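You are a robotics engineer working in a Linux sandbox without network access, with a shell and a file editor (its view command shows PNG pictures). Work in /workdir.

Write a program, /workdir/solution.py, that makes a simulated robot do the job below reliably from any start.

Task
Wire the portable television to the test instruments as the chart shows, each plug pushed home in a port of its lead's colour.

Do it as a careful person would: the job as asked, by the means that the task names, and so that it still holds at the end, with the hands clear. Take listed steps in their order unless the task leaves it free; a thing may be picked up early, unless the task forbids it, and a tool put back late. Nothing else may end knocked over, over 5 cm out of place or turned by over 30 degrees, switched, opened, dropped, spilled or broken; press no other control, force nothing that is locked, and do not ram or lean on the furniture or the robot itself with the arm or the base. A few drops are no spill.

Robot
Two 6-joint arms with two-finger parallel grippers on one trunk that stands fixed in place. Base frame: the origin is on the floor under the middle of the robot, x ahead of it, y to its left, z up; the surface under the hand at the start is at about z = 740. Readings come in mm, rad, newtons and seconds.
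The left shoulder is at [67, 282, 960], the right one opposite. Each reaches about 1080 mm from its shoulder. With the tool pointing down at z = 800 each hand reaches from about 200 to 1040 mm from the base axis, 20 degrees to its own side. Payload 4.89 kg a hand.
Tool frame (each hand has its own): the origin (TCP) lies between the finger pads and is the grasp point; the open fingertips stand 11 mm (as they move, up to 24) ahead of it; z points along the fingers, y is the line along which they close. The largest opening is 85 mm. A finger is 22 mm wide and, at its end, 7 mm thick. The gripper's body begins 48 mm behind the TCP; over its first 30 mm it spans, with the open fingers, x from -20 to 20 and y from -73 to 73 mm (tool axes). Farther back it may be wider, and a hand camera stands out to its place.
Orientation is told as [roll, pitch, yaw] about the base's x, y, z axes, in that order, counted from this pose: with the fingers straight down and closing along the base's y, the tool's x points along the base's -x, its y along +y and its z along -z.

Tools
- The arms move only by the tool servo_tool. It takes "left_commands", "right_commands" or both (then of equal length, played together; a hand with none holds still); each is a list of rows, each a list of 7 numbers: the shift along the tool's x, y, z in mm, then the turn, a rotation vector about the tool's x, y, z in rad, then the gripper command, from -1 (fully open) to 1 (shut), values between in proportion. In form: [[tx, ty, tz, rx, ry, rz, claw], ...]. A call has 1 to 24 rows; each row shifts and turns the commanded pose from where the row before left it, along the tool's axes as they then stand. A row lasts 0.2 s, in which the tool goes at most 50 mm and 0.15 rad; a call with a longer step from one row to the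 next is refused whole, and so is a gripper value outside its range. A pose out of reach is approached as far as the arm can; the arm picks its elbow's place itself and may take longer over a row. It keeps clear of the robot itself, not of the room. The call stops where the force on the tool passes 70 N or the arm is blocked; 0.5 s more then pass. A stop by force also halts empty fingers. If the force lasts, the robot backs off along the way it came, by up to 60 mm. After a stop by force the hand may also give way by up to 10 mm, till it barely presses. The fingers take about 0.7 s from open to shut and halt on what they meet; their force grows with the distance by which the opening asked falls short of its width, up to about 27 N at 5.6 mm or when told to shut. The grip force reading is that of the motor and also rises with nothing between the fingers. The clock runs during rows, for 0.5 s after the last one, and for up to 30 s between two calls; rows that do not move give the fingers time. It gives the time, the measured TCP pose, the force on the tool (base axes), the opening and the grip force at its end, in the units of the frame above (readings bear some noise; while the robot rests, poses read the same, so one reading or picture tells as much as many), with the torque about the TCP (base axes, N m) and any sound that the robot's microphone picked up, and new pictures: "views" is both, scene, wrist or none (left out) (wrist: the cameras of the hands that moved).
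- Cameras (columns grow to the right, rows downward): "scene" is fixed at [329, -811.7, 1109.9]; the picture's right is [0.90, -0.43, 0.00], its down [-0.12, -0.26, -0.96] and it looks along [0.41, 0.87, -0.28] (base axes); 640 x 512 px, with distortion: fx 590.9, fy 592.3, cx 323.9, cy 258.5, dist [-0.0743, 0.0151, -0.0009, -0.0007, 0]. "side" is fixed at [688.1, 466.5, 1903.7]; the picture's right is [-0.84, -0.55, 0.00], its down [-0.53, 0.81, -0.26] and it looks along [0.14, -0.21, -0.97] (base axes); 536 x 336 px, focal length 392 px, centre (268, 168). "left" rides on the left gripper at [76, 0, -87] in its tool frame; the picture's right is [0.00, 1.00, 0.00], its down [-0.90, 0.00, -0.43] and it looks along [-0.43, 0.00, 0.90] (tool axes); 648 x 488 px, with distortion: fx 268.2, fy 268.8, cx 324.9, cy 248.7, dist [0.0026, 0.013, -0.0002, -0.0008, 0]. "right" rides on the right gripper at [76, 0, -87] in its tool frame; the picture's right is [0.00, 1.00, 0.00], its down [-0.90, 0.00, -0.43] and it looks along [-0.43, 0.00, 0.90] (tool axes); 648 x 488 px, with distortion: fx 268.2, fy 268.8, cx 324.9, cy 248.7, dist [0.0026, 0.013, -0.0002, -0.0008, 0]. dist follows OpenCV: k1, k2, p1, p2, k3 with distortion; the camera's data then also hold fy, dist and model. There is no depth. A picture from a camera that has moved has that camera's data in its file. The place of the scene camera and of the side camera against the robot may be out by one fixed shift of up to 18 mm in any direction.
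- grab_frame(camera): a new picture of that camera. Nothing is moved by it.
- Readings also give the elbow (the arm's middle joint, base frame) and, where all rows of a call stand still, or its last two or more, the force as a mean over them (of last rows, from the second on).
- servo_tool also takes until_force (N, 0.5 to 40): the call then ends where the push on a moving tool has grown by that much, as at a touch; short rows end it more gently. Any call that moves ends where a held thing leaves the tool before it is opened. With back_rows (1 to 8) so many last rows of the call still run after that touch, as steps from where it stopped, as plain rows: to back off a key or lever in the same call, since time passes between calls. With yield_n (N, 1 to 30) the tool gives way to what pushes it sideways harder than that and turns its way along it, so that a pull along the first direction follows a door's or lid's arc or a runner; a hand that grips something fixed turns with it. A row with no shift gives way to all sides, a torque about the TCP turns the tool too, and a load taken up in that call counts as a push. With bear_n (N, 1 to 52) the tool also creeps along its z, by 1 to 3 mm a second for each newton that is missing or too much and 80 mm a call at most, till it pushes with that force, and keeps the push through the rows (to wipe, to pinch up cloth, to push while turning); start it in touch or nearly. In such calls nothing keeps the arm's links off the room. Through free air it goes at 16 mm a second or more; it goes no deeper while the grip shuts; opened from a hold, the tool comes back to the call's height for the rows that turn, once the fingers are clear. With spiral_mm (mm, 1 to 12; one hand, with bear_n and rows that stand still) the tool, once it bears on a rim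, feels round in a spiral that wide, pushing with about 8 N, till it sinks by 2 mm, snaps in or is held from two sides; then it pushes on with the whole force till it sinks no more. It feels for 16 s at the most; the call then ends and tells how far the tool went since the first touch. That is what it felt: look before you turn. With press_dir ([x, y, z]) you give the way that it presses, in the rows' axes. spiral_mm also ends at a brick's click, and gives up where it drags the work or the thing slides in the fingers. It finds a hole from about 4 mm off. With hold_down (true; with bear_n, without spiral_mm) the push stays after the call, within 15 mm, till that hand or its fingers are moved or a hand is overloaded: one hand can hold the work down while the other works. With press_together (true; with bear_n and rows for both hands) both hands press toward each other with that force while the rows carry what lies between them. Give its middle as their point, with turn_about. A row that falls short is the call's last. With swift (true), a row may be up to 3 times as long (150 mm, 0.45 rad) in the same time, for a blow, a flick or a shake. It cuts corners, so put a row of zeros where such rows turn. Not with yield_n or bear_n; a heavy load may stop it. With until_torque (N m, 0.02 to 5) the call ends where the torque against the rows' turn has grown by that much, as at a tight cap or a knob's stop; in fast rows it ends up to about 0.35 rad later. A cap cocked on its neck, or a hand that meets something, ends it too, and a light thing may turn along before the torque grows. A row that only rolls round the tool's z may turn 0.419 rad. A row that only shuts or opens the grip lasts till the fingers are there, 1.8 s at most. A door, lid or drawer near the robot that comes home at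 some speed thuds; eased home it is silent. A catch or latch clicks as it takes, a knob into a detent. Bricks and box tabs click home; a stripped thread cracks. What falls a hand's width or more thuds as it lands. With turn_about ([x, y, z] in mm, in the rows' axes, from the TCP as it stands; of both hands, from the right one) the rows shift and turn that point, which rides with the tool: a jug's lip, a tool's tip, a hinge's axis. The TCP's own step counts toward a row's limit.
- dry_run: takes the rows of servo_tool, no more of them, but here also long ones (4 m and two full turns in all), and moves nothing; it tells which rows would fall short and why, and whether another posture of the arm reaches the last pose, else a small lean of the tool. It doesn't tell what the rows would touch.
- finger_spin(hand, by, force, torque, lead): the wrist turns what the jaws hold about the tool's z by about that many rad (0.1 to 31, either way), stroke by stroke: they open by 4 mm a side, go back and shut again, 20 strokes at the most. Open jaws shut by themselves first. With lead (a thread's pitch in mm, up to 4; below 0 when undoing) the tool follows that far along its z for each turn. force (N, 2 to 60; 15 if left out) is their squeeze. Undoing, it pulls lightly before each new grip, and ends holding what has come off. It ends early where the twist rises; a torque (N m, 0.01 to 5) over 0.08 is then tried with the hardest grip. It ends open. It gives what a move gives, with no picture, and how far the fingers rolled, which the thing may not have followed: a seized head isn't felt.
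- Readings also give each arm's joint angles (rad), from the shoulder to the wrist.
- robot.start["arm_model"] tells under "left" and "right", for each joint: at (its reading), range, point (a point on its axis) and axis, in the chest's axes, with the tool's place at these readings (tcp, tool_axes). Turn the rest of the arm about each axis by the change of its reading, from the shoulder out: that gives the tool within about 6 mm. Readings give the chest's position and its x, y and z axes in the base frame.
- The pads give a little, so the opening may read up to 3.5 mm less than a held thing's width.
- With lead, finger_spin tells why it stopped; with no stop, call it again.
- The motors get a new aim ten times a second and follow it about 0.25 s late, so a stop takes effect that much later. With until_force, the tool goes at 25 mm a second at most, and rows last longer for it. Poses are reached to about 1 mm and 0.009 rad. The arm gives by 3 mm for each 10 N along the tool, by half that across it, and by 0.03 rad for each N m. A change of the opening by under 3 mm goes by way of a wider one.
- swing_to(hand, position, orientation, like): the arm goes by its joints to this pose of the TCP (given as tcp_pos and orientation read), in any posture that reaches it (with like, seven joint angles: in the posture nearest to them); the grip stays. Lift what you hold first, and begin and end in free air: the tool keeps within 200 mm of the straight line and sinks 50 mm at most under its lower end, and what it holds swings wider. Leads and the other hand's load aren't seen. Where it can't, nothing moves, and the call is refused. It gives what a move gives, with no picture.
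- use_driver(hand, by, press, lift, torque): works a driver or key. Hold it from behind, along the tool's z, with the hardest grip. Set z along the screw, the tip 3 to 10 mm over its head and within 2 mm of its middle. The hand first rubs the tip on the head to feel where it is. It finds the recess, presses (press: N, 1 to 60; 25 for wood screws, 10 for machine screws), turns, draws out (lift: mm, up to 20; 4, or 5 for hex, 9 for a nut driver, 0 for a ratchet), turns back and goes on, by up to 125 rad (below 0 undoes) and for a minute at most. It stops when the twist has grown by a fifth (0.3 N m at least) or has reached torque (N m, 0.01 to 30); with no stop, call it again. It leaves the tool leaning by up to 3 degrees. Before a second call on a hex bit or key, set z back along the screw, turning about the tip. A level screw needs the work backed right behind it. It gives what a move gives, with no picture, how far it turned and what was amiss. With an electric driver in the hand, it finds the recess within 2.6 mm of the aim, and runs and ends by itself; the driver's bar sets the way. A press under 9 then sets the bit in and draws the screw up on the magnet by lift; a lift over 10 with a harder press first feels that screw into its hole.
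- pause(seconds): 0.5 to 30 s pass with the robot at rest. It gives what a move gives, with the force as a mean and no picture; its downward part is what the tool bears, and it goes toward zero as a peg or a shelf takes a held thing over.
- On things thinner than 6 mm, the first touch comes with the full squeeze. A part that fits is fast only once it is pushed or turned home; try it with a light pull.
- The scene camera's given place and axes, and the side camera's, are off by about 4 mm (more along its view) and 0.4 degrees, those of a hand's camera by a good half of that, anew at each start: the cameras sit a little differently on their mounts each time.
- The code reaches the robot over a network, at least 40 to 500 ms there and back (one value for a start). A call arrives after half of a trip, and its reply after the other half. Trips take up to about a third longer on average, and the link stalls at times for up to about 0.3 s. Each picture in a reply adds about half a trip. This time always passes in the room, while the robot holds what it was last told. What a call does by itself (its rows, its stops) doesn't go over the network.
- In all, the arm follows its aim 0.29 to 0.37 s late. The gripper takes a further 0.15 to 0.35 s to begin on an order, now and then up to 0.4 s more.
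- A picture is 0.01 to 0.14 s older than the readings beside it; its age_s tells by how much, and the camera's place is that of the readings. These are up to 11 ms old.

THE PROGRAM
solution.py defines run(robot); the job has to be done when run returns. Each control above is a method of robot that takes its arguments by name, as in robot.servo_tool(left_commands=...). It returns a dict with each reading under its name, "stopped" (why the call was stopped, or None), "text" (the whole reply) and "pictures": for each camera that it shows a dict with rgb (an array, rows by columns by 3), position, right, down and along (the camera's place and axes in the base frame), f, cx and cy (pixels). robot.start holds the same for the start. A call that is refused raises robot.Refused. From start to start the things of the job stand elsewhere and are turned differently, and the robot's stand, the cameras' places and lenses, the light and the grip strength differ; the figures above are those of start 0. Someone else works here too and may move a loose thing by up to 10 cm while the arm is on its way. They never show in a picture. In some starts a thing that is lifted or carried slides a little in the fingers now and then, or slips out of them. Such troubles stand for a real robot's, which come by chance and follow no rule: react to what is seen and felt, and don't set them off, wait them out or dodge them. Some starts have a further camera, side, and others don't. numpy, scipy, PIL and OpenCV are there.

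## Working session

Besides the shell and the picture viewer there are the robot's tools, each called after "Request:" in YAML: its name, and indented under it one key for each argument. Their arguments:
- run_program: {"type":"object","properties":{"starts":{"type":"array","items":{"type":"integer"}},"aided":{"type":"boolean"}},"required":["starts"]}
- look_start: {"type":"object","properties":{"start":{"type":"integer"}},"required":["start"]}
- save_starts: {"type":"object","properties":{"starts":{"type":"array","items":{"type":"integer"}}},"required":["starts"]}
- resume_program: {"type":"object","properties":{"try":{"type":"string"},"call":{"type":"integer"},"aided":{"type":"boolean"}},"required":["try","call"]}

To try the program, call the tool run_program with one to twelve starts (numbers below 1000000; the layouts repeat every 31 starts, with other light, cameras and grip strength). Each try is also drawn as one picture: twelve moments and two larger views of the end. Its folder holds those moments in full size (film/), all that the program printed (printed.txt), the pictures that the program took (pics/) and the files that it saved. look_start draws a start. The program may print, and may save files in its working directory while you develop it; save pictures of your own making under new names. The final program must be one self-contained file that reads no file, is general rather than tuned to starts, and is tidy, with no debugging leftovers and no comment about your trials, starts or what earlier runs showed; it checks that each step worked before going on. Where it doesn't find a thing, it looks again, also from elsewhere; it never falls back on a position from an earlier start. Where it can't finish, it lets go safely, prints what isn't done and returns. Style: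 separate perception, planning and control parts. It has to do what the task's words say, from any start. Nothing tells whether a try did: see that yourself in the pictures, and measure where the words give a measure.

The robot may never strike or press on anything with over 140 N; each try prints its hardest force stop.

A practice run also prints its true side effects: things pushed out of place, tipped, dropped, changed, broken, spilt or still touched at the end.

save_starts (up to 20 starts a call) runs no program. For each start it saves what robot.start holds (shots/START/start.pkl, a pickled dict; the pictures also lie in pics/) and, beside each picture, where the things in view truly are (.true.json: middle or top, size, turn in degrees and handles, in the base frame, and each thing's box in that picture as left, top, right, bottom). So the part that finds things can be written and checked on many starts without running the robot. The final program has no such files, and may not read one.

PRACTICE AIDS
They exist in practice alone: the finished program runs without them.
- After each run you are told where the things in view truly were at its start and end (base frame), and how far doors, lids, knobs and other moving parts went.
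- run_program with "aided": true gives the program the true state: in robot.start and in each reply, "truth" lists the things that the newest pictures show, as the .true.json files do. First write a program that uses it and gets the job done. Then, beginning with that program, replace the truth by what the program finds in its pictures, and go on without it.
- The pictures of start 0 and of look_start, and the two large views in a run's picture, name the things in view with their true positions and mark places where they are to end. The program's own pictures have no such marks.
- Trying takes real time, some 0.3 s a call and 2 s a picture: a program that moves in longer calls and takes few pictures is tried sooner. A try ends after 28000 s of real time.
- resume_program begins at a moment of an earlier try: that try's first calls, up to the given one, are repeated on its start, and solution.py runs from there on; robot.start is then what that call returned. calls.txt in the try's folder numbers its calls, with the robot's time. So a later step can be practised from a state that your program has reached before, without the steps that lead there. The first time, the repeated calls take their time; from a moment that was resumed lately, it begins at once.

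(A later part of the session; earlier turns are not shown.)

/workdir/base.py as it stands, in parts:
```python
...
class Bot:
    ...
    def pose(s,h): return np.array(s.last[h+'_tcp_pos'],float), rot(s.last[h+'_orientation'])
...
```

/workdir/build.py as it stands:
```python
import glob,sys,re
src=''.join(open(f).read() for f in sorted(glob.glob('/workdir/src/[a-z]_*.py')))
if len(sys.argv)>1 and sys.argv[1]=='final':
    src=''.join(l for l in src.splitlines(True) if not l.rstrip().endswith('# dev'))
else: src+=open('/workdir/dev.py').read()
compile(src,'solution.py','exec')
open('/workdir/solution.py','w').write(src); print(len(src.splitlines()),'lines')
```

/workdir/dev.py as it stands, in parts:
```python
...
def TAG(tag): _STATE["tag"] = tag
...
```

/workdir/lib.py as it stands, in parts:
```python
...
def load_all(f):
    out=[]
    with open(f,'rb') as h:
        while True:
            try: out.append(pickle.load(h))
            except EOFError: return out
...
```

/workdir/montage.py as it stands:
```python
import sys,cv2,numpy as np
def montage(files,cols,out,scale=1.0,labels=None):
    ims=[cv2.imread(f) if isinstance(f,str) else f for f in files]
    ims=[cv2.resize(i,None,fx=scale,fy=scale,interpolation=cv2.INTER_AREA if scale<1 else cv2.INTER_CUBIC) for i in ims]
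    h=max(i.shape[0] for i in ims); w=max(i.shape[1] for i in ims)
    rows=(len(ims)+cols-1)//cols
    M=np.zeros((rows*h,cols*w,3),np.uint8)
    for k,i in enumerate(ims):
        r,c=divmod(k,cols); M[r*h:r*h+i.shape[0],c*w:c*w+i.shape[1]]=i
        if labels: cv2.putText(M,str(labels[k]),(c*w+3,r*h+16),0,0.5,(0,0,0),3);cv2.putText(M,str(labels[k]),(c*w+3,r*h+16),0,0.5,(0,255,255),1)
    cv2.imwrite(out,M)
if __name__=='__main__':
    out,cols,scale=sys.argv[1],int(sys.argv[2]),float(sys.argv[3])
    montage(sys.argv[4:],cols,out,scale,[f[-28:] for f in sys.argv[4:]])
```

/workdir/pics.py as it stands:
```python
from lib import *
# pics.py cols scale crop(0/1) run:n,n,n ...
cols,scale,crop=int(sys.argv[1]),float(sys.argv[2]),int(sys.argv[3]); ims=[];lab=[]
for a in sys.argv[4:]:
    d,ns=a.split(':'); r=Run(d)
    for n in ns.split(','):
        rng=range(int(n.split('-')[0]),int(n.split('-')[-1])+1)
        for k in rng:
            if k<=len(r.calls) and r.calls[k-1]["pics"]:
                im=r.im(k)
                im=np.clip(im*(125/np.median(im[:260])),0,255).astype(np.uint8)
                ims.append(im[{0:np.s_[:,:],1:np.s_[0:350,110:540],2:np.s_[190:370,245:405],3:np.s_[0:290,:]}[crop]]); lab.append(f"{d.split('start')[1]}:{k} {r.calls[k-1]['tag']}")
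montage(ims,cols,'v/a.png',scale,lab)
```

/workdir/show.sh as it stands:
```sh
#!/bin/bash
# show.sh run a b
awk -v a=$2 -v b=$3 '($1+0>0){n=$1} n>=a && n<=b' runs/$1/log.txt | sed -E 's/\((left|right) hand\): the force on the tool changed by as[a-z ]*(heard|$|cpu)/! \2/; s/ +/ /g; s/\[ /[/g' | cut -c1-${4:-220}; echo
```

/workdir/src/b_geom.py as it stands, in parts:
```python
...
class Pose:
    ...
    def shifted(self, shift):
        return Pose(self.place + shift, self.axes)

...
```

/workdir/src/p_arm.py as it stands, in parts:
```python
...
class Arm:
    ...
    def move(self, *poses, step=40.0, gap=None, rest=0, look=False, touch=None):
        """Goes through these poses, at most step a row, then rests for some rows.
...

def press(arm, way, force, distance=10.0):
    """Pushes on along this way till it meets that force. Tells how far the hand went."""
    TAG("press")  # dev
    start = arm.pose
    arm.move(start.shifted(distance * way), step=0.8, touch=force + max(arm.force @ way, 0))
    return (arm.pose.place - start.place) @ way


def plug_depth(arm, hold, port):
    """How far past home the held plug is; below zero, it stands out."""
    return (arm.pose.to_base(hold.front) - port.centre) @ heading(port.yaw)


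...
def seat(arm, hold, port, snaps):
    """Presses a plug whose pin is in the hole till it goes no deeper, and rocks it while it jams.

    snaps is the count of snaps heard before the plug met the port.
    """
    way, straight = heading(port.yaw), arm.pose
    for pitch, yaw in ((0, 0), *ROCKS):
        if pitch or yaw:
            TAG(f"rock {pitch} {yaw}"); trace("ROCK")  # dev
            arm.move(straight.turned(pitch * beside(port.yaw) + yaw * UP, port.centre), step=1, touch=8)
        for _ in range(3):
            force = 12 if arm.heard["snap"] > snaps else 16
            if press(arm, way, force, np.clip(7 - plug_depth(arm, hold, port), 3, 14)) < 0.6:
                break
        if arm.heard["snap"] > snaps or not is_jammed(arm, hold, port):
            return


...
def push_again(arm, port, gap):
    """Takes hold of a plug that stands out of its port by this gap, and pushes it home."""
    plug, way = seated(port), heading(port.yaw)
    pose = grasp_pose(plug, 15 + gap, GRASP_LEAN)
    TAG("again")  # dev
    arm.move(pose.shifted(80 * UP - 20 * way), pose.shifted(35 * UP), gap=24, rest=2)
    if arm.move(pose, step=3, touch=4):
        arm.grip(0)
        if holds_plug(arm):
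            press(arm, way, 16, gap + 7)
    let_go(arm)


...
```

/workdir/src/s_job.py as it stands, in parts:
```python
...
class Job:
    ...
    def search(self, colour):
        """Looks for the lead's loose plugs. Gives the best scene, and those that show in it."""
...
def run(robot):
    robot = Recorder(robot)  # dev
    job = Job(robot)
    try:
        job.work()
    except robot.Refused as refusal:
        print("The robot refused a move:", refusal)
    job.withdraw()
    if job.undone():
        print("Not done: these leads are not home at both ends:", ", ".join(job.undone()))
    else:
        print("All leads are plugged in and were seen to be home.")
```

```bash
cd /workdir; python3 summ.py 014 | cut -c1-500; for s in 31 41 37 68 36; do echo == $s; grep -E "^# (ports|moved)" runs/014_start$s/log.txt | cut -c1-420; done
```

```text
start31 | WHI st:yel@27 st:yel@41 S S let!@92 | RED S let!@116 DRAG@125 S | YEL S S | BLA S DRAG@222 S | GRE st:blu@256 S S | BLU S S | ORA S S == All leads are plugged in and were seen to be home.
start33 | GRE st:blu@28 S S | WHI st:yel@83 st:yel@97 S S | RED S S | YEL S S | BLA S S | BLU S S | ORA S S == All leads are plugged in and were seen to be home.
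start35 | BLU st:gre@28 down!@48 S S | YEL st:red@86 st:whi@100 S S | RED S S | WHI S S | BLA S S | GRE S S | ORA S S == All leads are plugged in and were seen to be home.
start36 | WHI st:yel@27 st:yel@41 lay!@49 S S | YEL S S | BLA S S | RED S S let!@222 | GRE st:blu@229 st:blu@243 S S | ORA S S | BLU S S == All leads are plugged in and were seen to be home.
start37 | YEL st:whi@27 S S | BLA S S | WHI S S let!@172 | RED S S | GRE st:blu@221 S S | BLU S DRAG@316 drag!@321 let!@323 S | ORA S S == All leads are plugged in and were seen to be home.
start38 | YEL S S let!@66 | WHI S S | BLA S S let!@158 | RED S enter!@187 MISS@189 exit!@199 let!@201 MISS@203 DRAG@210 S | GRE st:blu@245 lay!@253 S S | BLU S S | ORA S S == All leads are plugged in and were seen to be home.
start39 | YEL st:whi@27 S S | WHI S S | BLA S S | RED S S | GRE st:blu@218 lay!@226 S S | BLU S S | ORA S S == All leads are plugged in and were seen to be home.
start40 | WHI S S | YEL S S | BLA S let!@126 S | RED S S | BLU st:gre@198 S S | GRE S S | ORA S S == All leads are plugged in and were seen to be home.
start41 | YEL st:whi@27 st:whi@41 S S | BLA S S | WHI S S | RED S S | BLU st:gre@223 S S | GRE S S | ORA S S == All leads are plugged in and were seen to be home.
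start42 | BLU st:gre@28 S S | GRE st:red@88 S DRAG@144 cable!@146 drag!@149 let!@152 let!@154 SHED@154 S let!@177 | WHI st:yel@184 S S | YEL S S | BLA S S | RED S S | ORA S S == All leads are plugged in and were seen to be home.
start45 | WHI S S | YEL st:red@67 st:red@70 S S | BLA S S | RED S S | GRE S S | BLU S S | ORA S S == All leads are plugged in and were seen to be home.
start68 | YEL st:whi@27 S S let!@82 | BLA S down!@113 S | WHI S DRAG@154 drag!@158 S | RED S S let!@226 | GRE st:blu@233 S S | BLU S DRAG@330 drag!@334 DRAG@358 let!@365 SHED@368 S | ORA S S == All leads are plugged in and were seen to be home.
== 31
# ports [('ora', 884.5, -341.1, 0), ('blu', 884.6, -271.1, 0), ('gre', 884.4, -221.1, 0), ('ora', 885.0, -68.0, 0), ('blu', 885.0, -28.8, 0), ('gre', 885.0, 10.3, 0), ('red', 885.0, 49.3, 0), ('yel', 885.0, 88.5, 0), ('whi', 884.8, 127.4, 0), ('bla', 884.9, 166.6, 0), ('red', 874.4, 267.2, 0), ('yel', 874.2, 312.2, 0), ('whi', 874.2, 357.1, 0), ('bla', 882.0, 446.3, -1)]
== 41
# ports [('ora', 885.1, -340.5, 0), ('blu', 884.2, -270.2, 0), ('gre', 884.4, -220.1, 0), ('ora', 884.7, -67.2, 0), ('blu', 885.1, -28.0, 0), ('gre', 885.1, 10.9, 0), ('red', 885.0, 50.0, 0), ('yel', 885.3, 89.0, 0), ('whi', 885.2, 128.0, 0), ('bla', 885.1, 167.1, 0), ('red', 885.2, 266.9, 0), ('yel', 885.1, 311.8, 0), ('whi', 885.0, 356.8, 0), ('bla', 886.1, 444.3, 14)]
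== 37
# ports [('ora', 884.2, -390.6, 0), ('blu', 883.8, -319.4, 0), ('gre', 883.6, -269.4, 0), ('ora', 884.4, -117.7, 0), ('blu', 884.4, -78.7, 0), ('gre', 884.5, -39.8, 0), ('red', 884.5, -0.8, 0), ('yel', 884.5, 38.3, 0), ('whi', 884.8, 77.1, 0), ('bla', 884.7, 116.3, 0), ('red', 884.8, 216.3, 0), ('yel', 884.7, 261.2, 0), ('whi', 884.8, 306.2, 0), ('bla', 877.0, 392.2, 4)]
== 68
# ports [('ora', 885.9, -390.3, 0), ('blu', 885.2, -319.0, 0), ('gre', 885.3, -269.0, 0), ('ora', 885.5, -117.4, 0), ('blu', 885.7, -78.5, 0), ('gre', 885.6, -39.7, 0), ('red', 885.6, -0.5, 0), ('yel', 885.5, 38.5, 0), ('whi', 885.3, 77.5, 0), ('bla', 885.3, 116.6, 0), ('red', 885.4, 216.6, 0), ('yel', 885.3, 261.6, 0), ('whi', 885.1, 306.6, 0), ('bla', 877.3, 392.6, 4)]
== 36
# ports [('ora', 883.8, -340.3, 0), ('blu', 883.9, -270.5, 0), ('gre', 884.2, -220.4, 0), ('ora', 884.4, -67.4, 0), ('blu', 884.8, -28.3, 0), ('gre', 884.8, 10.6, 0), ('red', 884.9, 49.7, 0), ('yel', 884.8, 88.8, 0), ('whi', 884.8, 127.7, 0), ('bla', 884.9, 166.9, 0), ('red', 885.3, 266.9, 0), ('yel', 885.3, 311.8, 0), ('whi', 885.2, 356.9, 0), ('bla', 877.0, 444.5, -2)]
```

View /workdir/runs/014_start41/film.png

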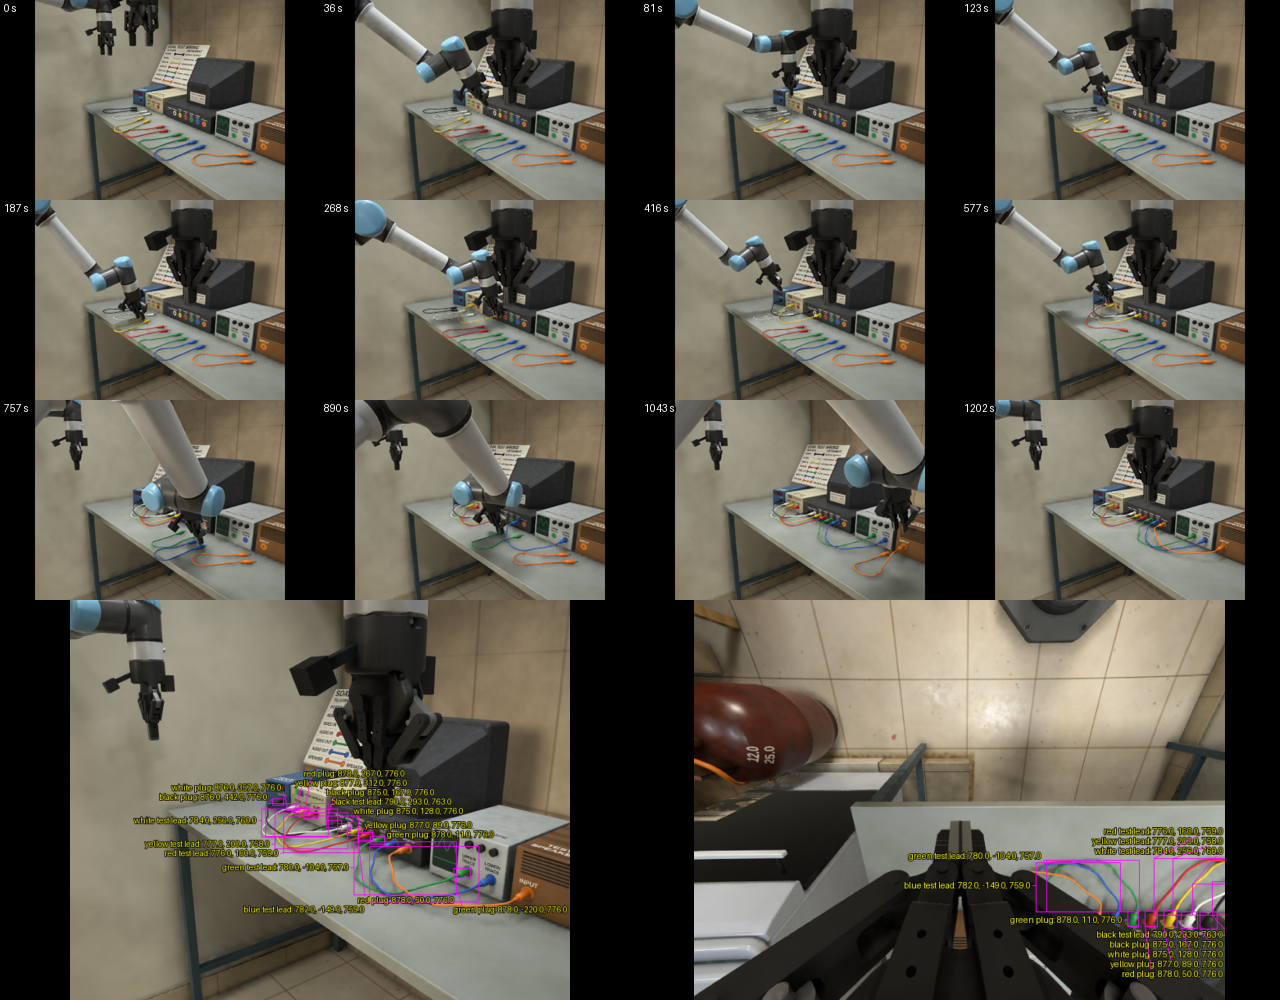

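```bash
cd /workdir && ./show.sh 014_start42 108 180 170 | grep -v -E "^# (seen|held|fit)" | head -100
```

```text
108 hover r t366 [809.7 -69.2 782.5] [0 -20 -6] F [-0.1 1.1 0.5] o 25.8 PIC 
109 down r t368 [810.4 -67.5 768.1] [0 -20 -6] F [0.5 0.5 0.3] o 25.8 
110 shut r t370 [810.3 -67.6 768. ] [0 -20 -6] F [-0.5 0.6 -1.2] o 12.8 
111 exit r t372 [814.4 -74.9 777.4] [0 -20 -6] F [0.3 -0.8 0.1] o 12.8 
112 carry r t378 [817.9 -6.8 821.3] [0 -21 -1] F [1. -0.7 -0.5] o 12.8 
113 carry r t380 [836.5 11.4 822.3] [0 -20 0] F [-0.3 -0.3 -0.2] o 12.8 
114 aim 0 0 r t383 [842. 11.8 795.7] [0 -20 0] F [-0.7 0.4 0. ] o 12.8 
115 aim 0 0 r t384 [841.9 11.8 795.6] [0 -20 0] F [-0.7 -0.4 -0.1] o 12.8 
116 aim 0 0 r t385 [842.6 11.5 796.6] [0 -20 0] F [-0.3 -0.1 -0.4] o 12.8 
117 aimed r t386 [842.6 11.5 796.6] [0 -20 0] F [0.3 -0.2 0.2] o 12.8 PIC 
118 push r t390 [859.4 10.7 797.5] [0 -19 0] F [2.2 0. -1.6] o 12.8 row 16 ! 
119 press r t394 [861.6 10.5 797.3] [0 -19 0] F [-3.7 0.4 -1. ] o 12.8 row 14 ! heard: snap 
120 press r t396 [861.6 10.4 797.2] [0 -20 0] F [-0.2 -0.4 -2.5] o 12.8 row 8 ! 
# depth green -1.4 snap
121 let go r t398 [862.2 10.1 798.4] [0 -20 0] F [0.7 0.2 -0.7] o 21.1 
122 let go r t402 [841.3 11.6 863.6] [0 -20 0] F [-0.6 -0.6 -0.2] o 21.1 
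123 empty? r t404 [841.2 11.6 863.5] [0 -20 0] F [0. 0.3 -0.5] o 0.0 
124 local green r t407 [822.5 -32.7 872.7] [0 -3 0] F [0.4 -0.4 0.8] o 0.0 PIC 
125 local green r t412 [748.3 -101. 880.3] [0 -22 0] F [-0.6 -0.1 0.2] o 0.0 PIC 
126 local green r t418 [825. -172.9 875. ] [0 -3 0] F [-0.7 -0.1 -0.7] o 0.0 PIC 
127 local green r t421 [825.3 -151.2 872.9] [0 -3 0] F [0.1 0. -0.1] o 0.0 PIC cpu1.1
128 local green r t426 [746.5 -221.3 883.8] [0 -22 0] F [-0.2 0.4 -0.4] o 0.0 PIC 
129 local green r t432 [826.2 -292.9 870.6] [0 -3 0] F [0.5 -0.2 0. ] o 0.0 PIC 
130 local green r t436 [757.1 -291.1 873.1] [0 -3 0] F [0.4 -0.3 -0.1] o 0.0 PIC 
131 local green r t442 [684.4 -220.8 882.9] [0 -22 0] F [-0.3 0.6 0.8] o 0.0 PIC 
132 local green r t447 [759.2 -153.2 871.5] [0 -3 0] F [0.7 0.2 -0.4] o 0.0 PIC 
133 local green r t450 [759.8 -171. 872.2] [0 -3 0] F [-0.5 0.5 0.2] o 0.0 PIC 
134 local green r t455 [683.3 -100.6 881.2] [0 -22 0] F [-0.1 0.7 -0.2] o 0.0 PIC 
135 local green r t460 [760.9 -32. 871.7] [0 -3 0] F [-0.2 0.2 0.1] o 0.0 PIC 
136 local green r t464 [809.1 -48. 871.4] [0 -3 0] F [0.2 -0.2 -1.4] o 0.0 PIC 
137 local green r t470 [728.1 16.8 882.9] [0 -22 -1] F [-0.5 -0.9 0.2] o 0.0 PIC 
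138 local green r t475 [811.4 86. 872.3] [0 -3 0] F [0.4 -0.7 0.8] o 0.0 PIC 
139 local green r t491 [812. -270.8 873.3] [0 -3 0] F [-0.4 -0.7 -0.4] o 0.0 PIC 
140 local green r t497 [731.1 -341. 882.2] [0 -22 0] F [-0.9 0. 0.7] o 0.0 PIC 
141 local green r t502 [809.5 -411.9 871.8] [0 -3 0] F [0.3 0. 1.5] o 0.0 PIC 
142 local green r t512 [822.4 -204.6 871.3] [0 -3 0] F [0.4 1.3 -0.1] o 0.0 PIC 
143 local green r t518 [747.1 -134.9 885.3] [0 -22 0] F [0.6 0.4 0. ] o 0.0 PIC 
144 local green r t523 [827.2 -62.9 871.7] [0 -3 0] F [-0.4 1.2 -1.1] o 0.0 PIC 
# drag [904.2 -102.2 742. ] (array([812.1, -123.3, 764.5]), 81, array([734.9, -102.6, 794.5]), <gre 829.2 -102.4 746.5 0d s0.00>)
145 cable r t527 [813.7 -124. 820.2] [0 0 8] F [-0.5 -0.2 -0.5] o 17.9 cpu1.7
146 cable r t530 [807.9 -123.7 764. ] [0 0 8] F [0.5 0.6 0. ] o 17.9 row 14 ! 
147 cable r t533 [808. -123.7 764.1] [0 0 8] F [0.6 0.5 -0.4] o 3.2 
148 drag r t538 [751. -107.5 795.2] [0 0 2] F [1.8 -1. -0.5] o 3.2 
149 drag r t540 [744.7 -106.4 794.8] [0 0 1] F [2.3 -3.1 0.4] o 3.2 row 4 ! 
150 drag r t542 [745.4 -106.7 766.7] [0 0 1] F [3.4 -3.8 1.7] o 3.2 
151 let go r t545 [746. -106.6 767.6] [0 0 1] F [2.4 -0.7 0.7] o 21.2 
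152 let go r t546 [748.3 -106.4 766.5] [0 0 0] F [2.5 -0.6 2.8] o 21.2 row 3 ! 
153 let go r t549 [748.9 -106.5 767.1] [0 0 0] F [2.1 -0.6 0.2] o 29.3 
154 let go r t554 [756.2 -110.4 854. ] [0 -1 1] F [5.1 -0.8 -3.2] o 29.3 row 17 ! 
# SHED
155 shed r t558 [746.4 -110.3 854.7] [0 -48 0] F [0.8 -0.3 -0.4] o 39.9 
156 empty? r t560 [746.4 -110.2 855.2] [0 -48 0] F [0.1 0.4 -0.4] o 0.0 
157 local green r t565 [823.3 -176. 873. ] [0 -3 0] F [-0.2 -0.1 1.3] o 0.0 PIC 
158 local green r t570 [750.4 -104. 885.2] [0 -22 0] F [0.2 -1. -0.1] o 0.0 PIC 
159 local green r t576 [822.5 -34.9 872.5] [0 -3 0] F [-0.9 -0.3 0.2] o 0.0 PIC 
# option <gre 869.4 -135.0 746.5 2d s0.90> [884.4 -220.3 776. ] [14.] (26, array([0., 0., 0.]), 0)
160 above r t579 [848.8 -134.5 822.6] [0 -20 2] F [0.2 -0.6 0.6] o 0.0 cpu1.1
161 enter r t582 [844.2 -136.5 780.6] [0 -20 2] F [0.5 0.2 0. ] o 0.0 
162 hover r t583 [844.4 -136. 781.1] [0 -20 2] F [-0.9 1.1 -0.3] o 26.0 PIC 
163 down r t585 [847.9 -137.5 767.4] [0 -20 3] F [0.2 -0.7 -1.1] o 26.0 
164 shut r t587 [847.7 -137.4 767.4] [0 -20 3] F [-0.5 0. 0.1] o 13.4 
165 exit r t589 [847.3 -137. 776.5] [0 -20 3] F [-0.1 0.1 0.3] o 13.4 
166 carry r t594 [820.7 -206.1 817. ] [0 -20 0] F [0.4 -0.2 -0.5] o 12.9 
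167 carry r t597 [839.2 -220. 817. ] [0 -20 0] F [0.6 0.4 -0.5] o 12.9 
168 aim 0 0 r t599 [841.3 -221. 797.2] [0 -20 0] F [0.5 -0.6 0.4] o 12.9 
169 aim 0 0 r t600 [841.3 -221. 797.4] [0 -20 0] F [0.7 0.5 -1.5] o 12.9 
170 aim 0 0 r t601 [842.7 -220.6 796.2] [0 -20 0] F [0. -0.2 0.3] o 12.9 
171 aimed r t602 [842.7 -220.6 796.2] [0 -20 0] F [-0.3 -0.6 0.2] o 12.9 PIC 
172 push r t606 [859.9 -220.3 796.9] [0 -20 0] F [6.1 1. 0.4] o 12.9 row 17 ! 
173 press r t610 [862.1 -220.3 797. ] [0 -19 0] F [-21.5 -2.7 2.4] o 12.9 heard: snap 
174 press r t613 [867.7 -220.1 795.8] [-1 -18 0] F [-1.7 -0.9 2.2] o 12.9 row 10 ! 
175 press r t614 [867.8 -220.1 795.8] [-1 -18 0] F [-7.7 0. 4.2] o 12.9 
# depth green 4.4 snap
176 let go r t617 [867.7 -220.1 795.8] [-1 -18 0] F [-0.7 -0.2 0.1] o 21.6 
177 let go r t619 [868. -219.1 799.3] [-1 -18 0] F [-6.2 1. 3.9] o 21.6 row 4 ! 
178 let go r t621 [868. -219.1 799.1] [-1 -18 0] F [-0.1 0.1 0.5] o 29.5 
179 let go r t625 [850.1 -219.9 862.7] [-1 -18 0] F [0.3 0. 0.2] o 29.5 
# order ['white', 'yellow', 'black', 'red', 'orange']
180 empty? r t627 [850.2 -219.9 862.6] [-1 -18 0] F [-0.4 -0.3 0.4] o 0.0 
```

```bash
cd /workdir && python3 pics.py 4 0.6 0 014_start42:108-178
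```

```text
(no output)
```

```bash
cd /workdir && cat > t15.py <<'E'
from lib import *
import re
rows=[]
for d in sorted(glob.glob('runs/'+sys.argv[1]+'_*')):
    C=load_all(d+'/calls.pkl')
    for a,c in zip(C,C[1:]):
        if c['tag']=='press':
            h=c['hand']; cmd=np.array(c['kw'][h+'_commands']); step=np.linalg.norm(cmd[0,:3])
            m=re.search(r'row (\d+)',c['stopped'] or ''); n=int(m.group(1)) if m else len(cmd)
            adv=c[h+'_tcp_pos'][0]-a[h+'_tcp_pos'][0]
            rows.append((a[h+'_ft_force'][0],c['kw']['until_force'],n*step,adv,c[h+'_ft_force'][0],bool(m),'snap' in c['text'],int(d.split('start')[1]),c['n']))
R=np.array(rows,float); print(len(R))
S=R[R[:,5]>0]
A=np.c_[S[:,1],np.maximum(S[:,0],0),np.ones(len(S))]
print('fit (cmd-adv) ~ touch, F0+, 1',np.linalg.lstsq(A,S[:,2]-S[:,3],rcond=None)[0])
print(R[R[:,5]==0]); print('adv>2.8'); print(R[R[:,3]>2.8]); 
print('no snap in this call, adv hist',np.histogram(R[R[:,6]==0,3],[-2,-.5,0,.3,.6,1,1.5,2,3,9])[0])
print(R[(R[:,0]>4)][:25])
E
python3 t15.py 014
```

```text
243
fit (cmd-adv) ~ touch, F0+, 1 [0.35 0.03 0.64]
[[  5.8   21.8    9.33   2.4  -17.5    0.     1.    31.    88.  ]
 [ -0.4   12.     3.     0.   -10.6    0.     0.    31.    90.  ]
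 [  2.7   18.7    8.61   1.6  -13.5    0.     1.    31.   112.  ]
 [-13.5   12.     6.99   4.6  -21.1    0.     0.    31.   113.  ]
 [-21.1   12.     3.     0.2  -31.6    0.     0.    31.   114.  ]
 [  2.9   18.9    9.87   3.2  -16.1    0.     1.    31.   247.  ]
 [  7.4   19.4    8.01   1.4  -12.8    0.     0.    33.   146.  ]
 [  6.    21.99   9.41   2.4  -15.3    0.     1.    35.    57.  ]
 [  5.9   21.9    8.76   1.8  -13.9    0.     1.    35.   171.  ]
 [  3.6   19.6    9.11   2.5  -16.8    0.     1.    35.   216.  ]
 [-16.8   12.     6.85   4.2  -22.2    0.     0.    35.   217.  ]
 [  5.3   21.31   9.67   2.5  -18.4    0.     1.    36.   218.  ]
 [-18.4   12.     7.43   4.8  -26.9    0.     0.    36.   219.  ]
 [-26.9   12.     3.     0.2  -33.3    0.     0.    36.   220.  ]
 [  5.5   21.5    9.44   2.4  -16.8    0.     1.    36.   312.  ]
 [  4.2   20.2    8.98   1.6  -16.3    0.     1.    37.    58.  ]
 [  5.2   21.2    8.6    2.4  -15.5    0.     1.    37.    80.  ]
 [ -1.7   12.     3.88   0.2  -10.4    0.     0.    37.    82.  ]
 [  8.    19.99   9.38   1.6  -17.2    0.     0.    37.   103.  ]
 [-17.2   12.     8.02   5.1  -24.2    0.     0.    37.   104.  ]
 [  3.4   19.4    9.19   2.7  -17.8    0.     1.    37.   168.  ]
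 [-17.8   12.     6.63   4.3  -23.5    0.     0.    37.   169.  ]
 [-23.5   12.     3.     1.6  -27.9    0.     0.    37.   170.  ]
 [  6.4   18.4    7.57   1.2   -9.9    0.     0.    37.   195.  ]
 [  5.1   21.1    8.73   2.3  -19.2    0.     1.    38.    62.  ]
 [-19.2   12.     6.76   3.   -30.1    0.     0.    38.    63.  ]
 [-30.1   12.     4.06   2.4  -29.4    0.     0.    38.    64.  ]
 [  4.6   20.6    8.59   2.7  -14.3    0.     1.    38.    88.  ]
 [  4.4   20.39   8.78   2.2  -17.4    0.     1.    38.   154.  ]
 [-17.4   12.     6.88   3.1  -25.6    0.     0.    38.   155.  ]
 [-25.6   12.     4.06   3.4  -32.5    0.     0.    38.   156.  ]
 [  5.5   17.5    9.06   1.6  -15.     0.     0.    39.    76.  ]
 [ -2.1   12.     3.    -0.1   -9.6    0.     0.    39.    78.  ]
 [  5.7   21.7    8.75   2.1  -16.6    0.     1.    39.   189.  ]
 [  2.9   18.9    9.04   2.4  -13.6    0.     1.    39.   210.  ]
 [  3.6   19.6    9.58   3.   -18.5    0.     1.    40.   122.  ]
 [ -2.4   12.     3.    -0.2   -8.8    0.     0.    40.   124.  ]
 [  2.4   18.4    9.79   2.3  -15.8    0.     1.    40.   168.  ]
 [  3.3   19.3    8.83   2.3  -16.7    0.     1.    41.    71.  ]
 [  5.6   21.6    9.4    2.3  -15.5    0.     1.    42.    81.  ]
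 [  6.1   22.1    9.85   2.2  -21.5    0.     1.    42.   173.  ]
 [ -1.7   12.     3.     0.1   -7.7    0.     0.    42.   175.  ]
 [  6.6   18.6    9.08   2.   -16.7    0.     0.    45.   298.  ]
 [  3.2   19.2    9.93   2.7  -17.6    0.     1.    68.    56.  ]
 [  7.3   23.3    9.     2.   -18.2    0.     1.    68.    78.  ]
 [-18.2   12.     7.35   5.3  -22.7    0.     0.    68.    79.  ]
 [-22.7   12.     3.     0.3  -34.3    0.     0.    68.    80.  ]
 [  5.8   17.8    8.91   1.6  -15.5    0.     0.    68.   222.  ]
 [-15.5   12.     7.55   5.1  -25.7    0.     0.    68.   223.  ]
 [-25.7   12.     3.     0.2  -33.4    0.     0.    68.   224.  ]]
adv>2.8
[[-17.5   12.     7.18   4.5   -0.4    1.     0.    31.    89.  ]
 [-13.5   12.     6.99   4.6  -21.1    0.     0.    31.   113.  ]
 [  2.9   18.9    9.87   3.2  -16.1    0.     1.    31.   247.  ]
 [ -0.5   16.    11.89   4.6   -0.7    1.     1.    35.   193.  ]
 [-16.8   12.     6.85   4.2  -22.2    0.     0.    35.   217.  ]
 [-18.4   12.     7.43   4.8  -26.9    0.     0.    36.   219.  ]
 [-16.3   12.     7.5    2.9   -1.8    1.     0.    37.    59.  ]
 [-15.5   12.     6.57   2.9   -1.7    1.     0.    37.    81.  ]
 [-17.2   12.     8.02   5.1  -24.2    0.     0.    37.   104.  ]
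 [-24.2   12.     3.11   3.9    4.6    1.     0.    37.   105.  ]
 [-17.8   12.     6.63   4.3  -23.5    0.     0.    37.   169.  ]
 [  3.1   19.09  10.47   3.    -0.1    1.     1.    37.   384.  ]
 [ -0.2   16.    10.08   4.     0.7    1.     1.    38.    41.  ]
 [-19.2   12.     6.76   3.   -30.1    0.     0.    38.    63.  ]
 [-17.4   12.     6.88   3.1  -25.6    0.     0.    38.   155.  ]
 [-25.6   12.     4.06   3.4  -32.5    0.     0.    38.   156.  ]
 [-15.    12.     7.71   5.2   -2.1    1.     0.    39.    77.  ]
 [  3.    19.     9.61   3.5    3.     1.     1.    39.   352.  ]
 [  3.6   19.6    9.58   3.   -18.5    0.     1.    40.   122.  ]
 [-18.5   12.     6.89   4.    -2.4    1.     0.    40.   123.  ]
 [-15.8   12.     6.87   3.7   -3.     1.     0.    40.   169.  ]
 [  3.8   19.8    9.68   3.    -2.3    1.     1.    41.   332.  ]
 [-21.5   12.     7.98   5.6   -1.7    1.     0.    42.   174.  ]
 [-18.2   12.     7.35   5.3  -22.7    0.     0.    68.    79.  ]
 [-15.5   12.     7.55   5.1  -25.7    0.     0.    68.   223.  ]]
no snap in this call, adv hist [  0  47 112   4   1   4   7   7  16]
[[  5.8   21.8    9.33   2.4  -17.5    0.     1.    31.    88.  ]
 [  7.4   19.4    8.01   1.4  -12.8    0.     0.    33.   146.  ]
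 [  6.    21.99   9.41   2.4  -15.3    0.     1.    35.    57.  ]
 [  5.9   21.9    8.76   1.8  -13.9    0.     1.    35.   171.  ]
 [  5.5   21.5   10.59   2.2   -1.6    1.     1.    35.   301.  ]
 [  5.3   21.31   9.67   2.5  -18.4    0.     1.    36.   218.  ]
 [  5.5   21.5    9.44   2.4  -16.8    0.     1.    36.   312.  ]
 [  4.2   20.2    8.98   1.6  -16.3    0.     1.    37.    58.  ]
 [  5.2   21.2    8.6    2.4  -15.5    0.     1.    37.    80.  ]
 [  8.    19.99   9.38   1.6  -17.2    0.     0.    37.   103.  ]
 [  4.5   20.49   9.81   2.6   -1.5    1.     1.    37.   126.  ]
 [  6.4   18.4    7.57   1.2   -9.9    0.     0.    37.   195.  ]
 [  5.1   21.1    8.73   2.3  -19.2    0.     1.    38.    62.  ]
 [  4.6   20.6    8.59   2.7  -14.3    0.     1.    38.    88.  ]
 [  4.4   20.39   8.78   2.2  -17.4    0.     1.    38.   154.  ]
 [  4.8   20.8   10.57   2.3   -3.5    1.     1.    38.   316.  ]
 [  5.1   21.1   10.41   2.1   -0.2    1.     1.    38.   380.  ]
 [  5.5   17.5    9.06   1.6  -15.     0.     0.    39.    76.  ]
 [  5.7   21.7    8.75   2.1  -16.6    0.     1.    39.   189.  ]
 [  5.5   17.5    8.97   1.4   -0.9    1.     0.    39.   332.  ]
 [  5.6   21.6    9.4    2.3  -15.5    0.     1.    42.    81.  ]
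 [  6.1   22.1    9.85   2.2  -21.5    0.     1.    42.   173.  ]
 [  4.1   20.07   9.77   2.3   -0.4    1.     1.    45.   171.  ]
 [  4.4   20.39  10.     2.1   -0.6    1.     1.    45.   214.  ]
 [  6.6   18.6    9.08   2.   -16.7    0.     0.    45.   298.  ]]
```

```bash
cd /workdir && python3 - <<'E'
p='src/p_arm.py'; s=open(p).read()
a=s.index("def press("); b=s.index("def plug_depth")
s=s[:a]+'''def press(arm, way, force, distance=12.0):
    """Pushes on along this way till it meets that force. Tells how far the hand went."""
    TAG("press")  # dev
    start, missing = arm.pose, force + min(arm.force @ way, 0)
    if missing > 2:
        arm.move(start.shifted(distance * way), step=0.8, touch=missing)
    return (arm.pose.place - start.place) @ way


'''+s[b:]
old='''            force = 12 if arm.heard["snap"] > snaps else 16
            if press(arm, way, force, np.clip(7 - plug_depth(arm, hold, port), 3, 14)) < 0.6:
                break
'''
new='''            force = 13 if arm.heard["snap"] > snaps else 17
            if press(arm, way, force) < 0.6 or plug_depth(arm, hold, port) > 3:
                break
'''
assert old in s; s=s.replace(old,new)
s=s.replace("press(arm, way, 16, gap + 7)","press(arm, way, 16, gap + 9)")
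open(p,'w').write(s)
E
./show.sh 014_start38 176 228 170 | grep -v -E "^# (seen|held)" | head -80
```

```text
176 aim 0 0 l t597 [842.8 49.3 797.3] [0 -19 0] F [0.4 0.5 0.4] o 12.7 
177 aimed l t598 [842.7 49.3 797.3] [0 -19 0] F [-0.3 0.3 -0.8] o 12.7 PIC 
178 push l t603 [862.6 49.6 796.3] [0 -20 0] F [0.8 0. -0.9] o 12.7 row 19 ! heard: snap 
179 press l t606 [862.7 49.5 796.4] [0 -20 0] F [-1. 0.7 -1.4] o 12.7 row 8 ! 
# depth red -0.2 snap
180 let go l t608 [863. 49.2 796.5] [0 -20 0] F [1.6 0. -0.2] o 20.4 
181 let go l t612 [842.8 50.6 863.7] [0 -20 0] F [-0.7 1.1 -0.1] o 20.4 
182 empty? l t614 [842.8 50.5 863.6] [0 -20 0] F [-0.4 0.2 0.1] o 0.2 
183 local red l t618 [825.5 4. 871.7] [0 -3 0] F [0.3 0.1 0.1] o 0.2 PIC 
184 local red l t623 [745.7 74.1 888.8] [0 -22 0] F [0.1 -0.3 -0.2] o 0.2 PIC 
185 local red l t629 [823.6 144.7 869. ] [0 -3 0] F [0. 0.6 0.7] o 0.2 PIC 
# fit <red 840.4 93.8 746.5 4d s0.76> 322 free 322 rise 0.0 pitch 0
# option <red 840.4 93.8 746.5 4d s0.76> [884.4 266.4 776.1] [27.] (26, array([23.1, 13.6, 0. ]), 9)
186 above l t632 [841.5 108.2 822.9] [0 -20 4] F [0.1 -0.2 -0.5] o 0.2 
187 enter l t636 [826.5 97.3 782.3] [0 -20 4] F [-1.2 2.7 -1.1] o 0.2 row 15 ! 
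188 let go l t638 [826.5 97.5 782.3] [0 -20 4] F [-1.9 3.3 -0.4] o 21.8 
189 let go l t643 [806. 96.2 865.9] [0 -20 4] F [-0.8 -0.5 -0.5] o 20.8 
# MISSED red
190 empty? l t645 [805.8 95.9 866.3] [0 -20 4] F [0.1 -0.4 0. ] o 0.0 
191 local red l t649 [825. 160.6 870.7] [0 -3 0] F [-0.1 0.2 -0.6] o 0.0 PIC 
192 local red l t655 [745.9 94.3 883.4] [0 -22 0] F [0.1 0. 0.1] o 0.0 PIC 
193 local red l t661 [826.6 22.3 871. ] [1 -3 0] F [0.4 -0.4 0.3] o 0.0 PIC 
# fit <red 840.7 93.6 746.5 3d s0.72> 271 free 272 rise -0.5 pitch -1
# option <red 840.7 93.6 746.5 3d s0.72> [884.4 266.4 776.1] [27.] (26, array([17.2, 13.1, 0. ]), 7)
194 above l t664 [836. 102.7 824.5] [0 -20 3] F [0.5 -0.1 1.4] o 0.0 cpu1.1
195 enter l t668 [817.2 92.9 782.3] [0 -20 4] F [0.6 1.4 0.7] o 0.0 
196 hover l t669 [818. 92.7 782.1] [0 -20 3] F [0.6 2.4 0.2] o 25.5 PIC 
197 down l t672 [817.6 91.6 767.4] [0 -21 4] F [0. 1.7 1.5] o 25.5 
198 shut l t674 [817.5 91.4 766.7] [0 -21 3] F [-0.3 1.2 0.6] o 12.4 
199 exit l t677 [824.8 97. 774.5] [0 -20 3] F [-4. 0.4 -0.1] o 12.4 row 8 ! 
200 let go l t679 [825.4 97. 775.3] [0 -20 3] F [-3.3 1.3 -1.5] o 20.5 
201 let go l t681 [822.9 97.2 789. ] [0 -20 3] F [-3. 2.3 -2.5] o 20.5 row 6 ! 
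202 let go l t684 [822.8 98.2 788. ] [0 -20 3] F [-1.5 3. -2.9] o 28.8 
203 let go l t688 [805.4 94.7 865.8] [-1 -21 3] F [-0.4 0. 0.2] o 29.1 
# MISSED red
204 empty? l t690 [805.5 94.8 865.6] [-1 -21 3] F [-0.8 -0.2 0.2] o 0.0 
205 local red l t694 [825.4 164.5 872.9] [0 -3 0] F [1.1 -0.4 -0.4] o 0.0 PIC 
206 local red l t700 [745.6 91.4 881.5] [0 -22 0] F [-0.2 -0.1 -0.1] o 0.0 PIC 
207 local red l t706 [823.9 20.4 871.8] [0 -3 0] F [-0.3 -0.9 -1.2] o 0.0 PIC 
# fit <red 850.3 107.4 746.5 10d s0.89> 353 free 353 rise 0.0 pitch -3
# option <red 850.3 107.4 746.5 10d s0.89> [884.4 266.4 776.1] [25.] (26, array([0., 0., 0.]), 21)
208 local red l t708 [813.3 18.4 872.5] [0 -3 0] F [-0.2 0.3 0.1] o 0.0 PIC 
209 local red l t714 [737.6 89.8 883.6] [0 -22 0] F [-0.8 -0.4 0. ] o 0.0 PIC 
210 local red l t719 [810.3 155.8 872.6] [0 -3 0] F [0.7 0.3 0.5] o 0.0 PIC 
# drag [850.3 107.4 746.5] (array([764.1, 92.9, 764.5]), 40, array([677.5, 42.9, 772.5]), <red 759.4 73.4 746.5 20d s0.00>)
211 cable l t724 [764.4 91.9 818.5] [0 0 7] F [0. 0.1 0.3] o 18.1 cpu2.0
212 cable l t728 [763. 94.5 764.4] [0 0 7] F [-0.2 -0.7 -0.9] o 18.1 
213 cable l t730 [763. 94.5 764.5] [0 0 7] F [0. 0.3 -0.1] o 3.4 
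214 drag l t736 [693.5 52. 772.8] [0 0 18] F [0.3 -1.3 -0.9] o 3.4 
215 drag l t738 [677.5 43.3 772.5] [0 0 20] F [0.8 -0.7 0.5] o 3.4 
216 drag l t739 [676.2 43.3 766.1] [0 0 20] F [0.2 0.3 -1.3] o 3.4 
217 let go l t741 [676.2 43.3 766.2] [0 0 21] F [-0.2 0. -0.2] o 21.2 
218 let go l t747 [684.7 52.6 865. ] [0 0 21] F [0.6 -0.8 0.6] o 21.2 
219 empty? l t749 [684.6 52.5 865. ] [0 0 21] F [0.4 -0.7 0.4] o 0.0 
220 local red l t756 [808.8 -4.5 870.3] [0 -3 0] F [0.2 -0.3 -0.9] o 0.0 PIC 
221 local red l t761 [737.9 68.5 884. ] [0 -22 0] F [0.1 -0.2 0. ] o 0.0 PIC 
222 local red l t767 [809.9 135.4 871.9] [0 -3 0] F [1.5 -0.4 -0.4] o 0.0 PIC 
# fit <red 743.2 127.3 746.5 58d s0.87> 453 free 457 rise -1.0 pitch 0
# option <red 743.2 127.3 746.5 58d s0.87> [884.4 266.4 776.1] [30.] (26, array([0., 0., 0.]), 0)
223 above l t771 [728. 106.6 822.6] [0 -20 58] F [-0.8 0. 0.3] o 0.0 
224 enter l t774 [732.3 108.7 782.2] [0 -20 58] F [-1.2 -0.3 -1.1] o 0.0 
225 hover l t776 [730.4 108.1 782.3] [0 -20 58] F [0.5 -0.8 0.9] o 26.0 PIC 
226 down l t778 [731. 106.1 766.4] [0 -20 58] F [-0.1 -0.1 -0.8] o 26.0 
227 shut l t780 [731. 106.4 766.7] [0 -20 58] F [0.4 -0.1 0.4] o 12.7 
228 exit l t782 [730.8 106.3 776.3] [0 -20 58] F [-0.5 -0.7 -0.5] o 12.7 
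```

View /workdir/v/a.png

```text
The path /workdir/v/a.png does not exist. Please provide a valid path.
```

```bash
cd /workdir && python3 pics.py 3 0.75 3 014_start42:24,26,84,86,104,106,124,126,142,144,157,159
```

```text
(no output)
```

View /workdir/v/a.png

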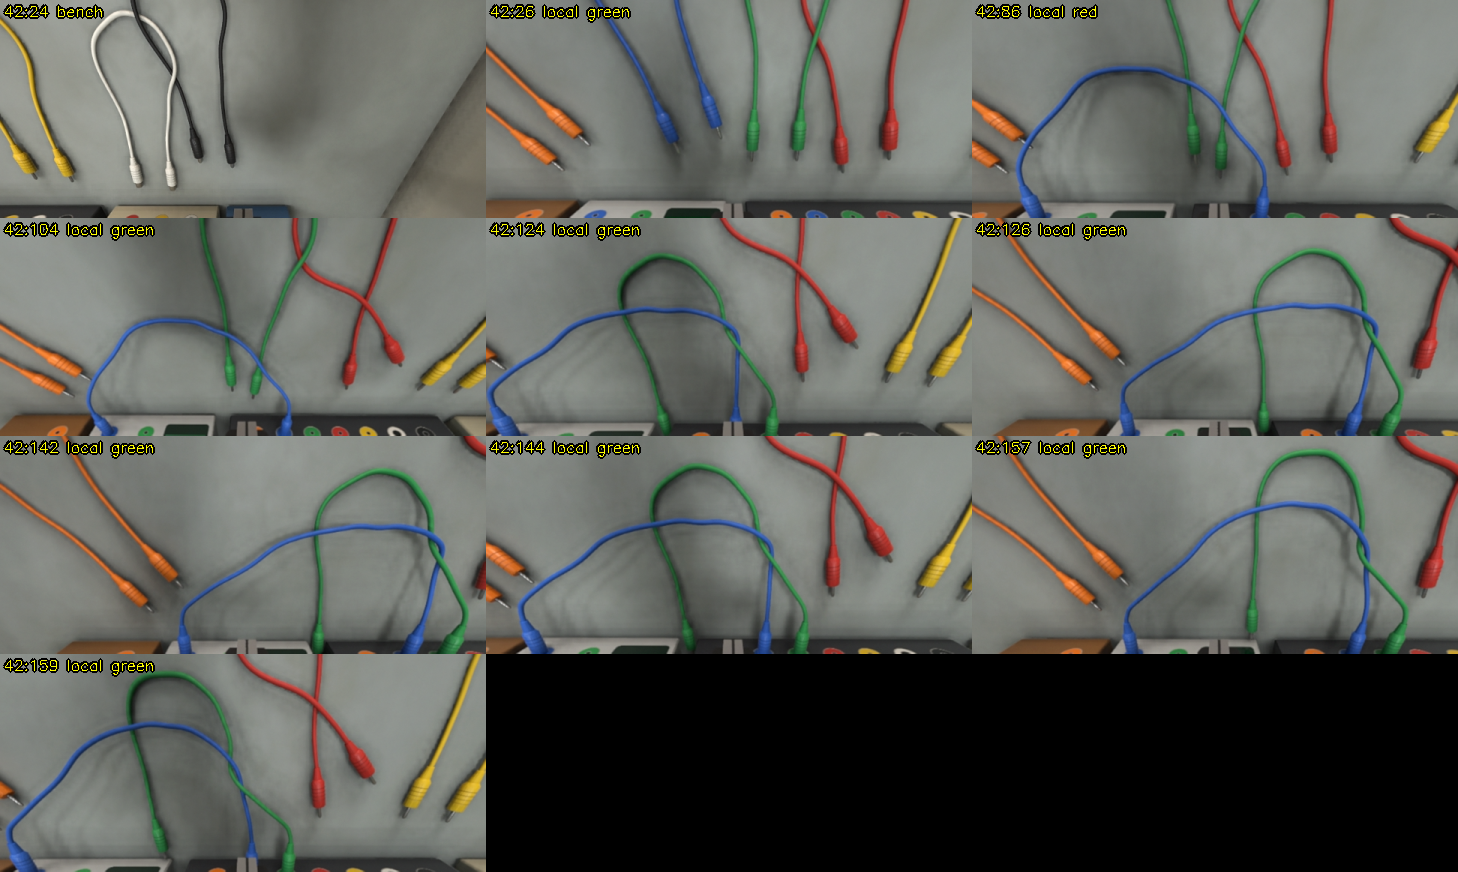

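```bash
cd /workdir && python3 - <<'E'
p='src/s_job.py'; s=open(p).read()
old='''    except robot.Refused as refusal:
        print("The robot refused a move:", refusal)
'''
new='''    except Exception as trouble:
        print("The work was broken off:", repr(trouble))
        import traceback; traceback.print_exc(file=_LOG)  # dev
'''
assert old in s; s=s.replace(old,new); open(p,'w').write(s)
E
python3 build.py final; cat > lint.py <<'E'
import ast,re,collections
src=open('solution.py').read(); t=ast.parse(src)
uses=collections.Counter()
for n in ast.walk(t):
    if isinstance(n,ast.Name) and isinstance(n.ctx,ast.Load): uses[n.id]+=1
    if isinstance(n,ast.Attribute) and isinstance(n.ctx,ast.Load): uses[n.attr]+=1
for n in ast.walk(t):
    names=[]
    if isinstance(n,(ast.FunctionDef,ast.ClassDef)): names=[n.name]
    if isinstance(n,(ast.Import,ast.ImportFrom)): names=[a.asname or a.name for a in n.names]
    if isinstance(n,ast.Attribute) and isinstance(n.ctx,ast.Store): names=[n.attr]
    for x in names:
        if not uses[x] and not x.startswith('__'): print('unused',x,n.lineno)
    if isinstance(n,ast.FunctionDef):
        loads={m.id for m in ast.walk(n) if isinstance(m,ast.Name) and isinstance(m.ctx,ast.Load)}
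        for m in ast.walk(n):
            if isinstance(m,ast.Name) and isinstance(m.ctx,ast.Store) and m.id not in loads and m.id!='_': print('unused local',m.id,m.lineno)
        for a in n.args.args:
            if a.arg not in loads and a.arg!='self': print('unused arg',n.name,a.arg)
        if not ast.get_docstring(n) and n.end_lineno-n.lineno>6: print('nodoc',n.name)
for n in t.body:
    if isinstance(n,ast.Assign):
        for m in ast.walk(n.targets[0]):
            if isinstance(m,ast.Name) and not uses[m.id]: print('unused const',m.id)
print('long',[(i+1,len(l)) for i,l in enumerate(src.splitlines()) if len(l)>115])
print(re.findall(r'.*(?:TAG|trace\(|keep\(|_STATE|_LOG|open\(|pickle|# dev).*',src))
E
python3 lint.py
```

```text
1781 lines
nodoc run
nodoc __init__
nodoc unpack
nodoc __init__
nodoc __init__
nodoc draw
nodoc trouble
nodoc entry_cost
nodoc _read
nodoc _rows
nodoc __init__
unused local cost 1630
nodoc work
long [(1487, 116)]
[]
```

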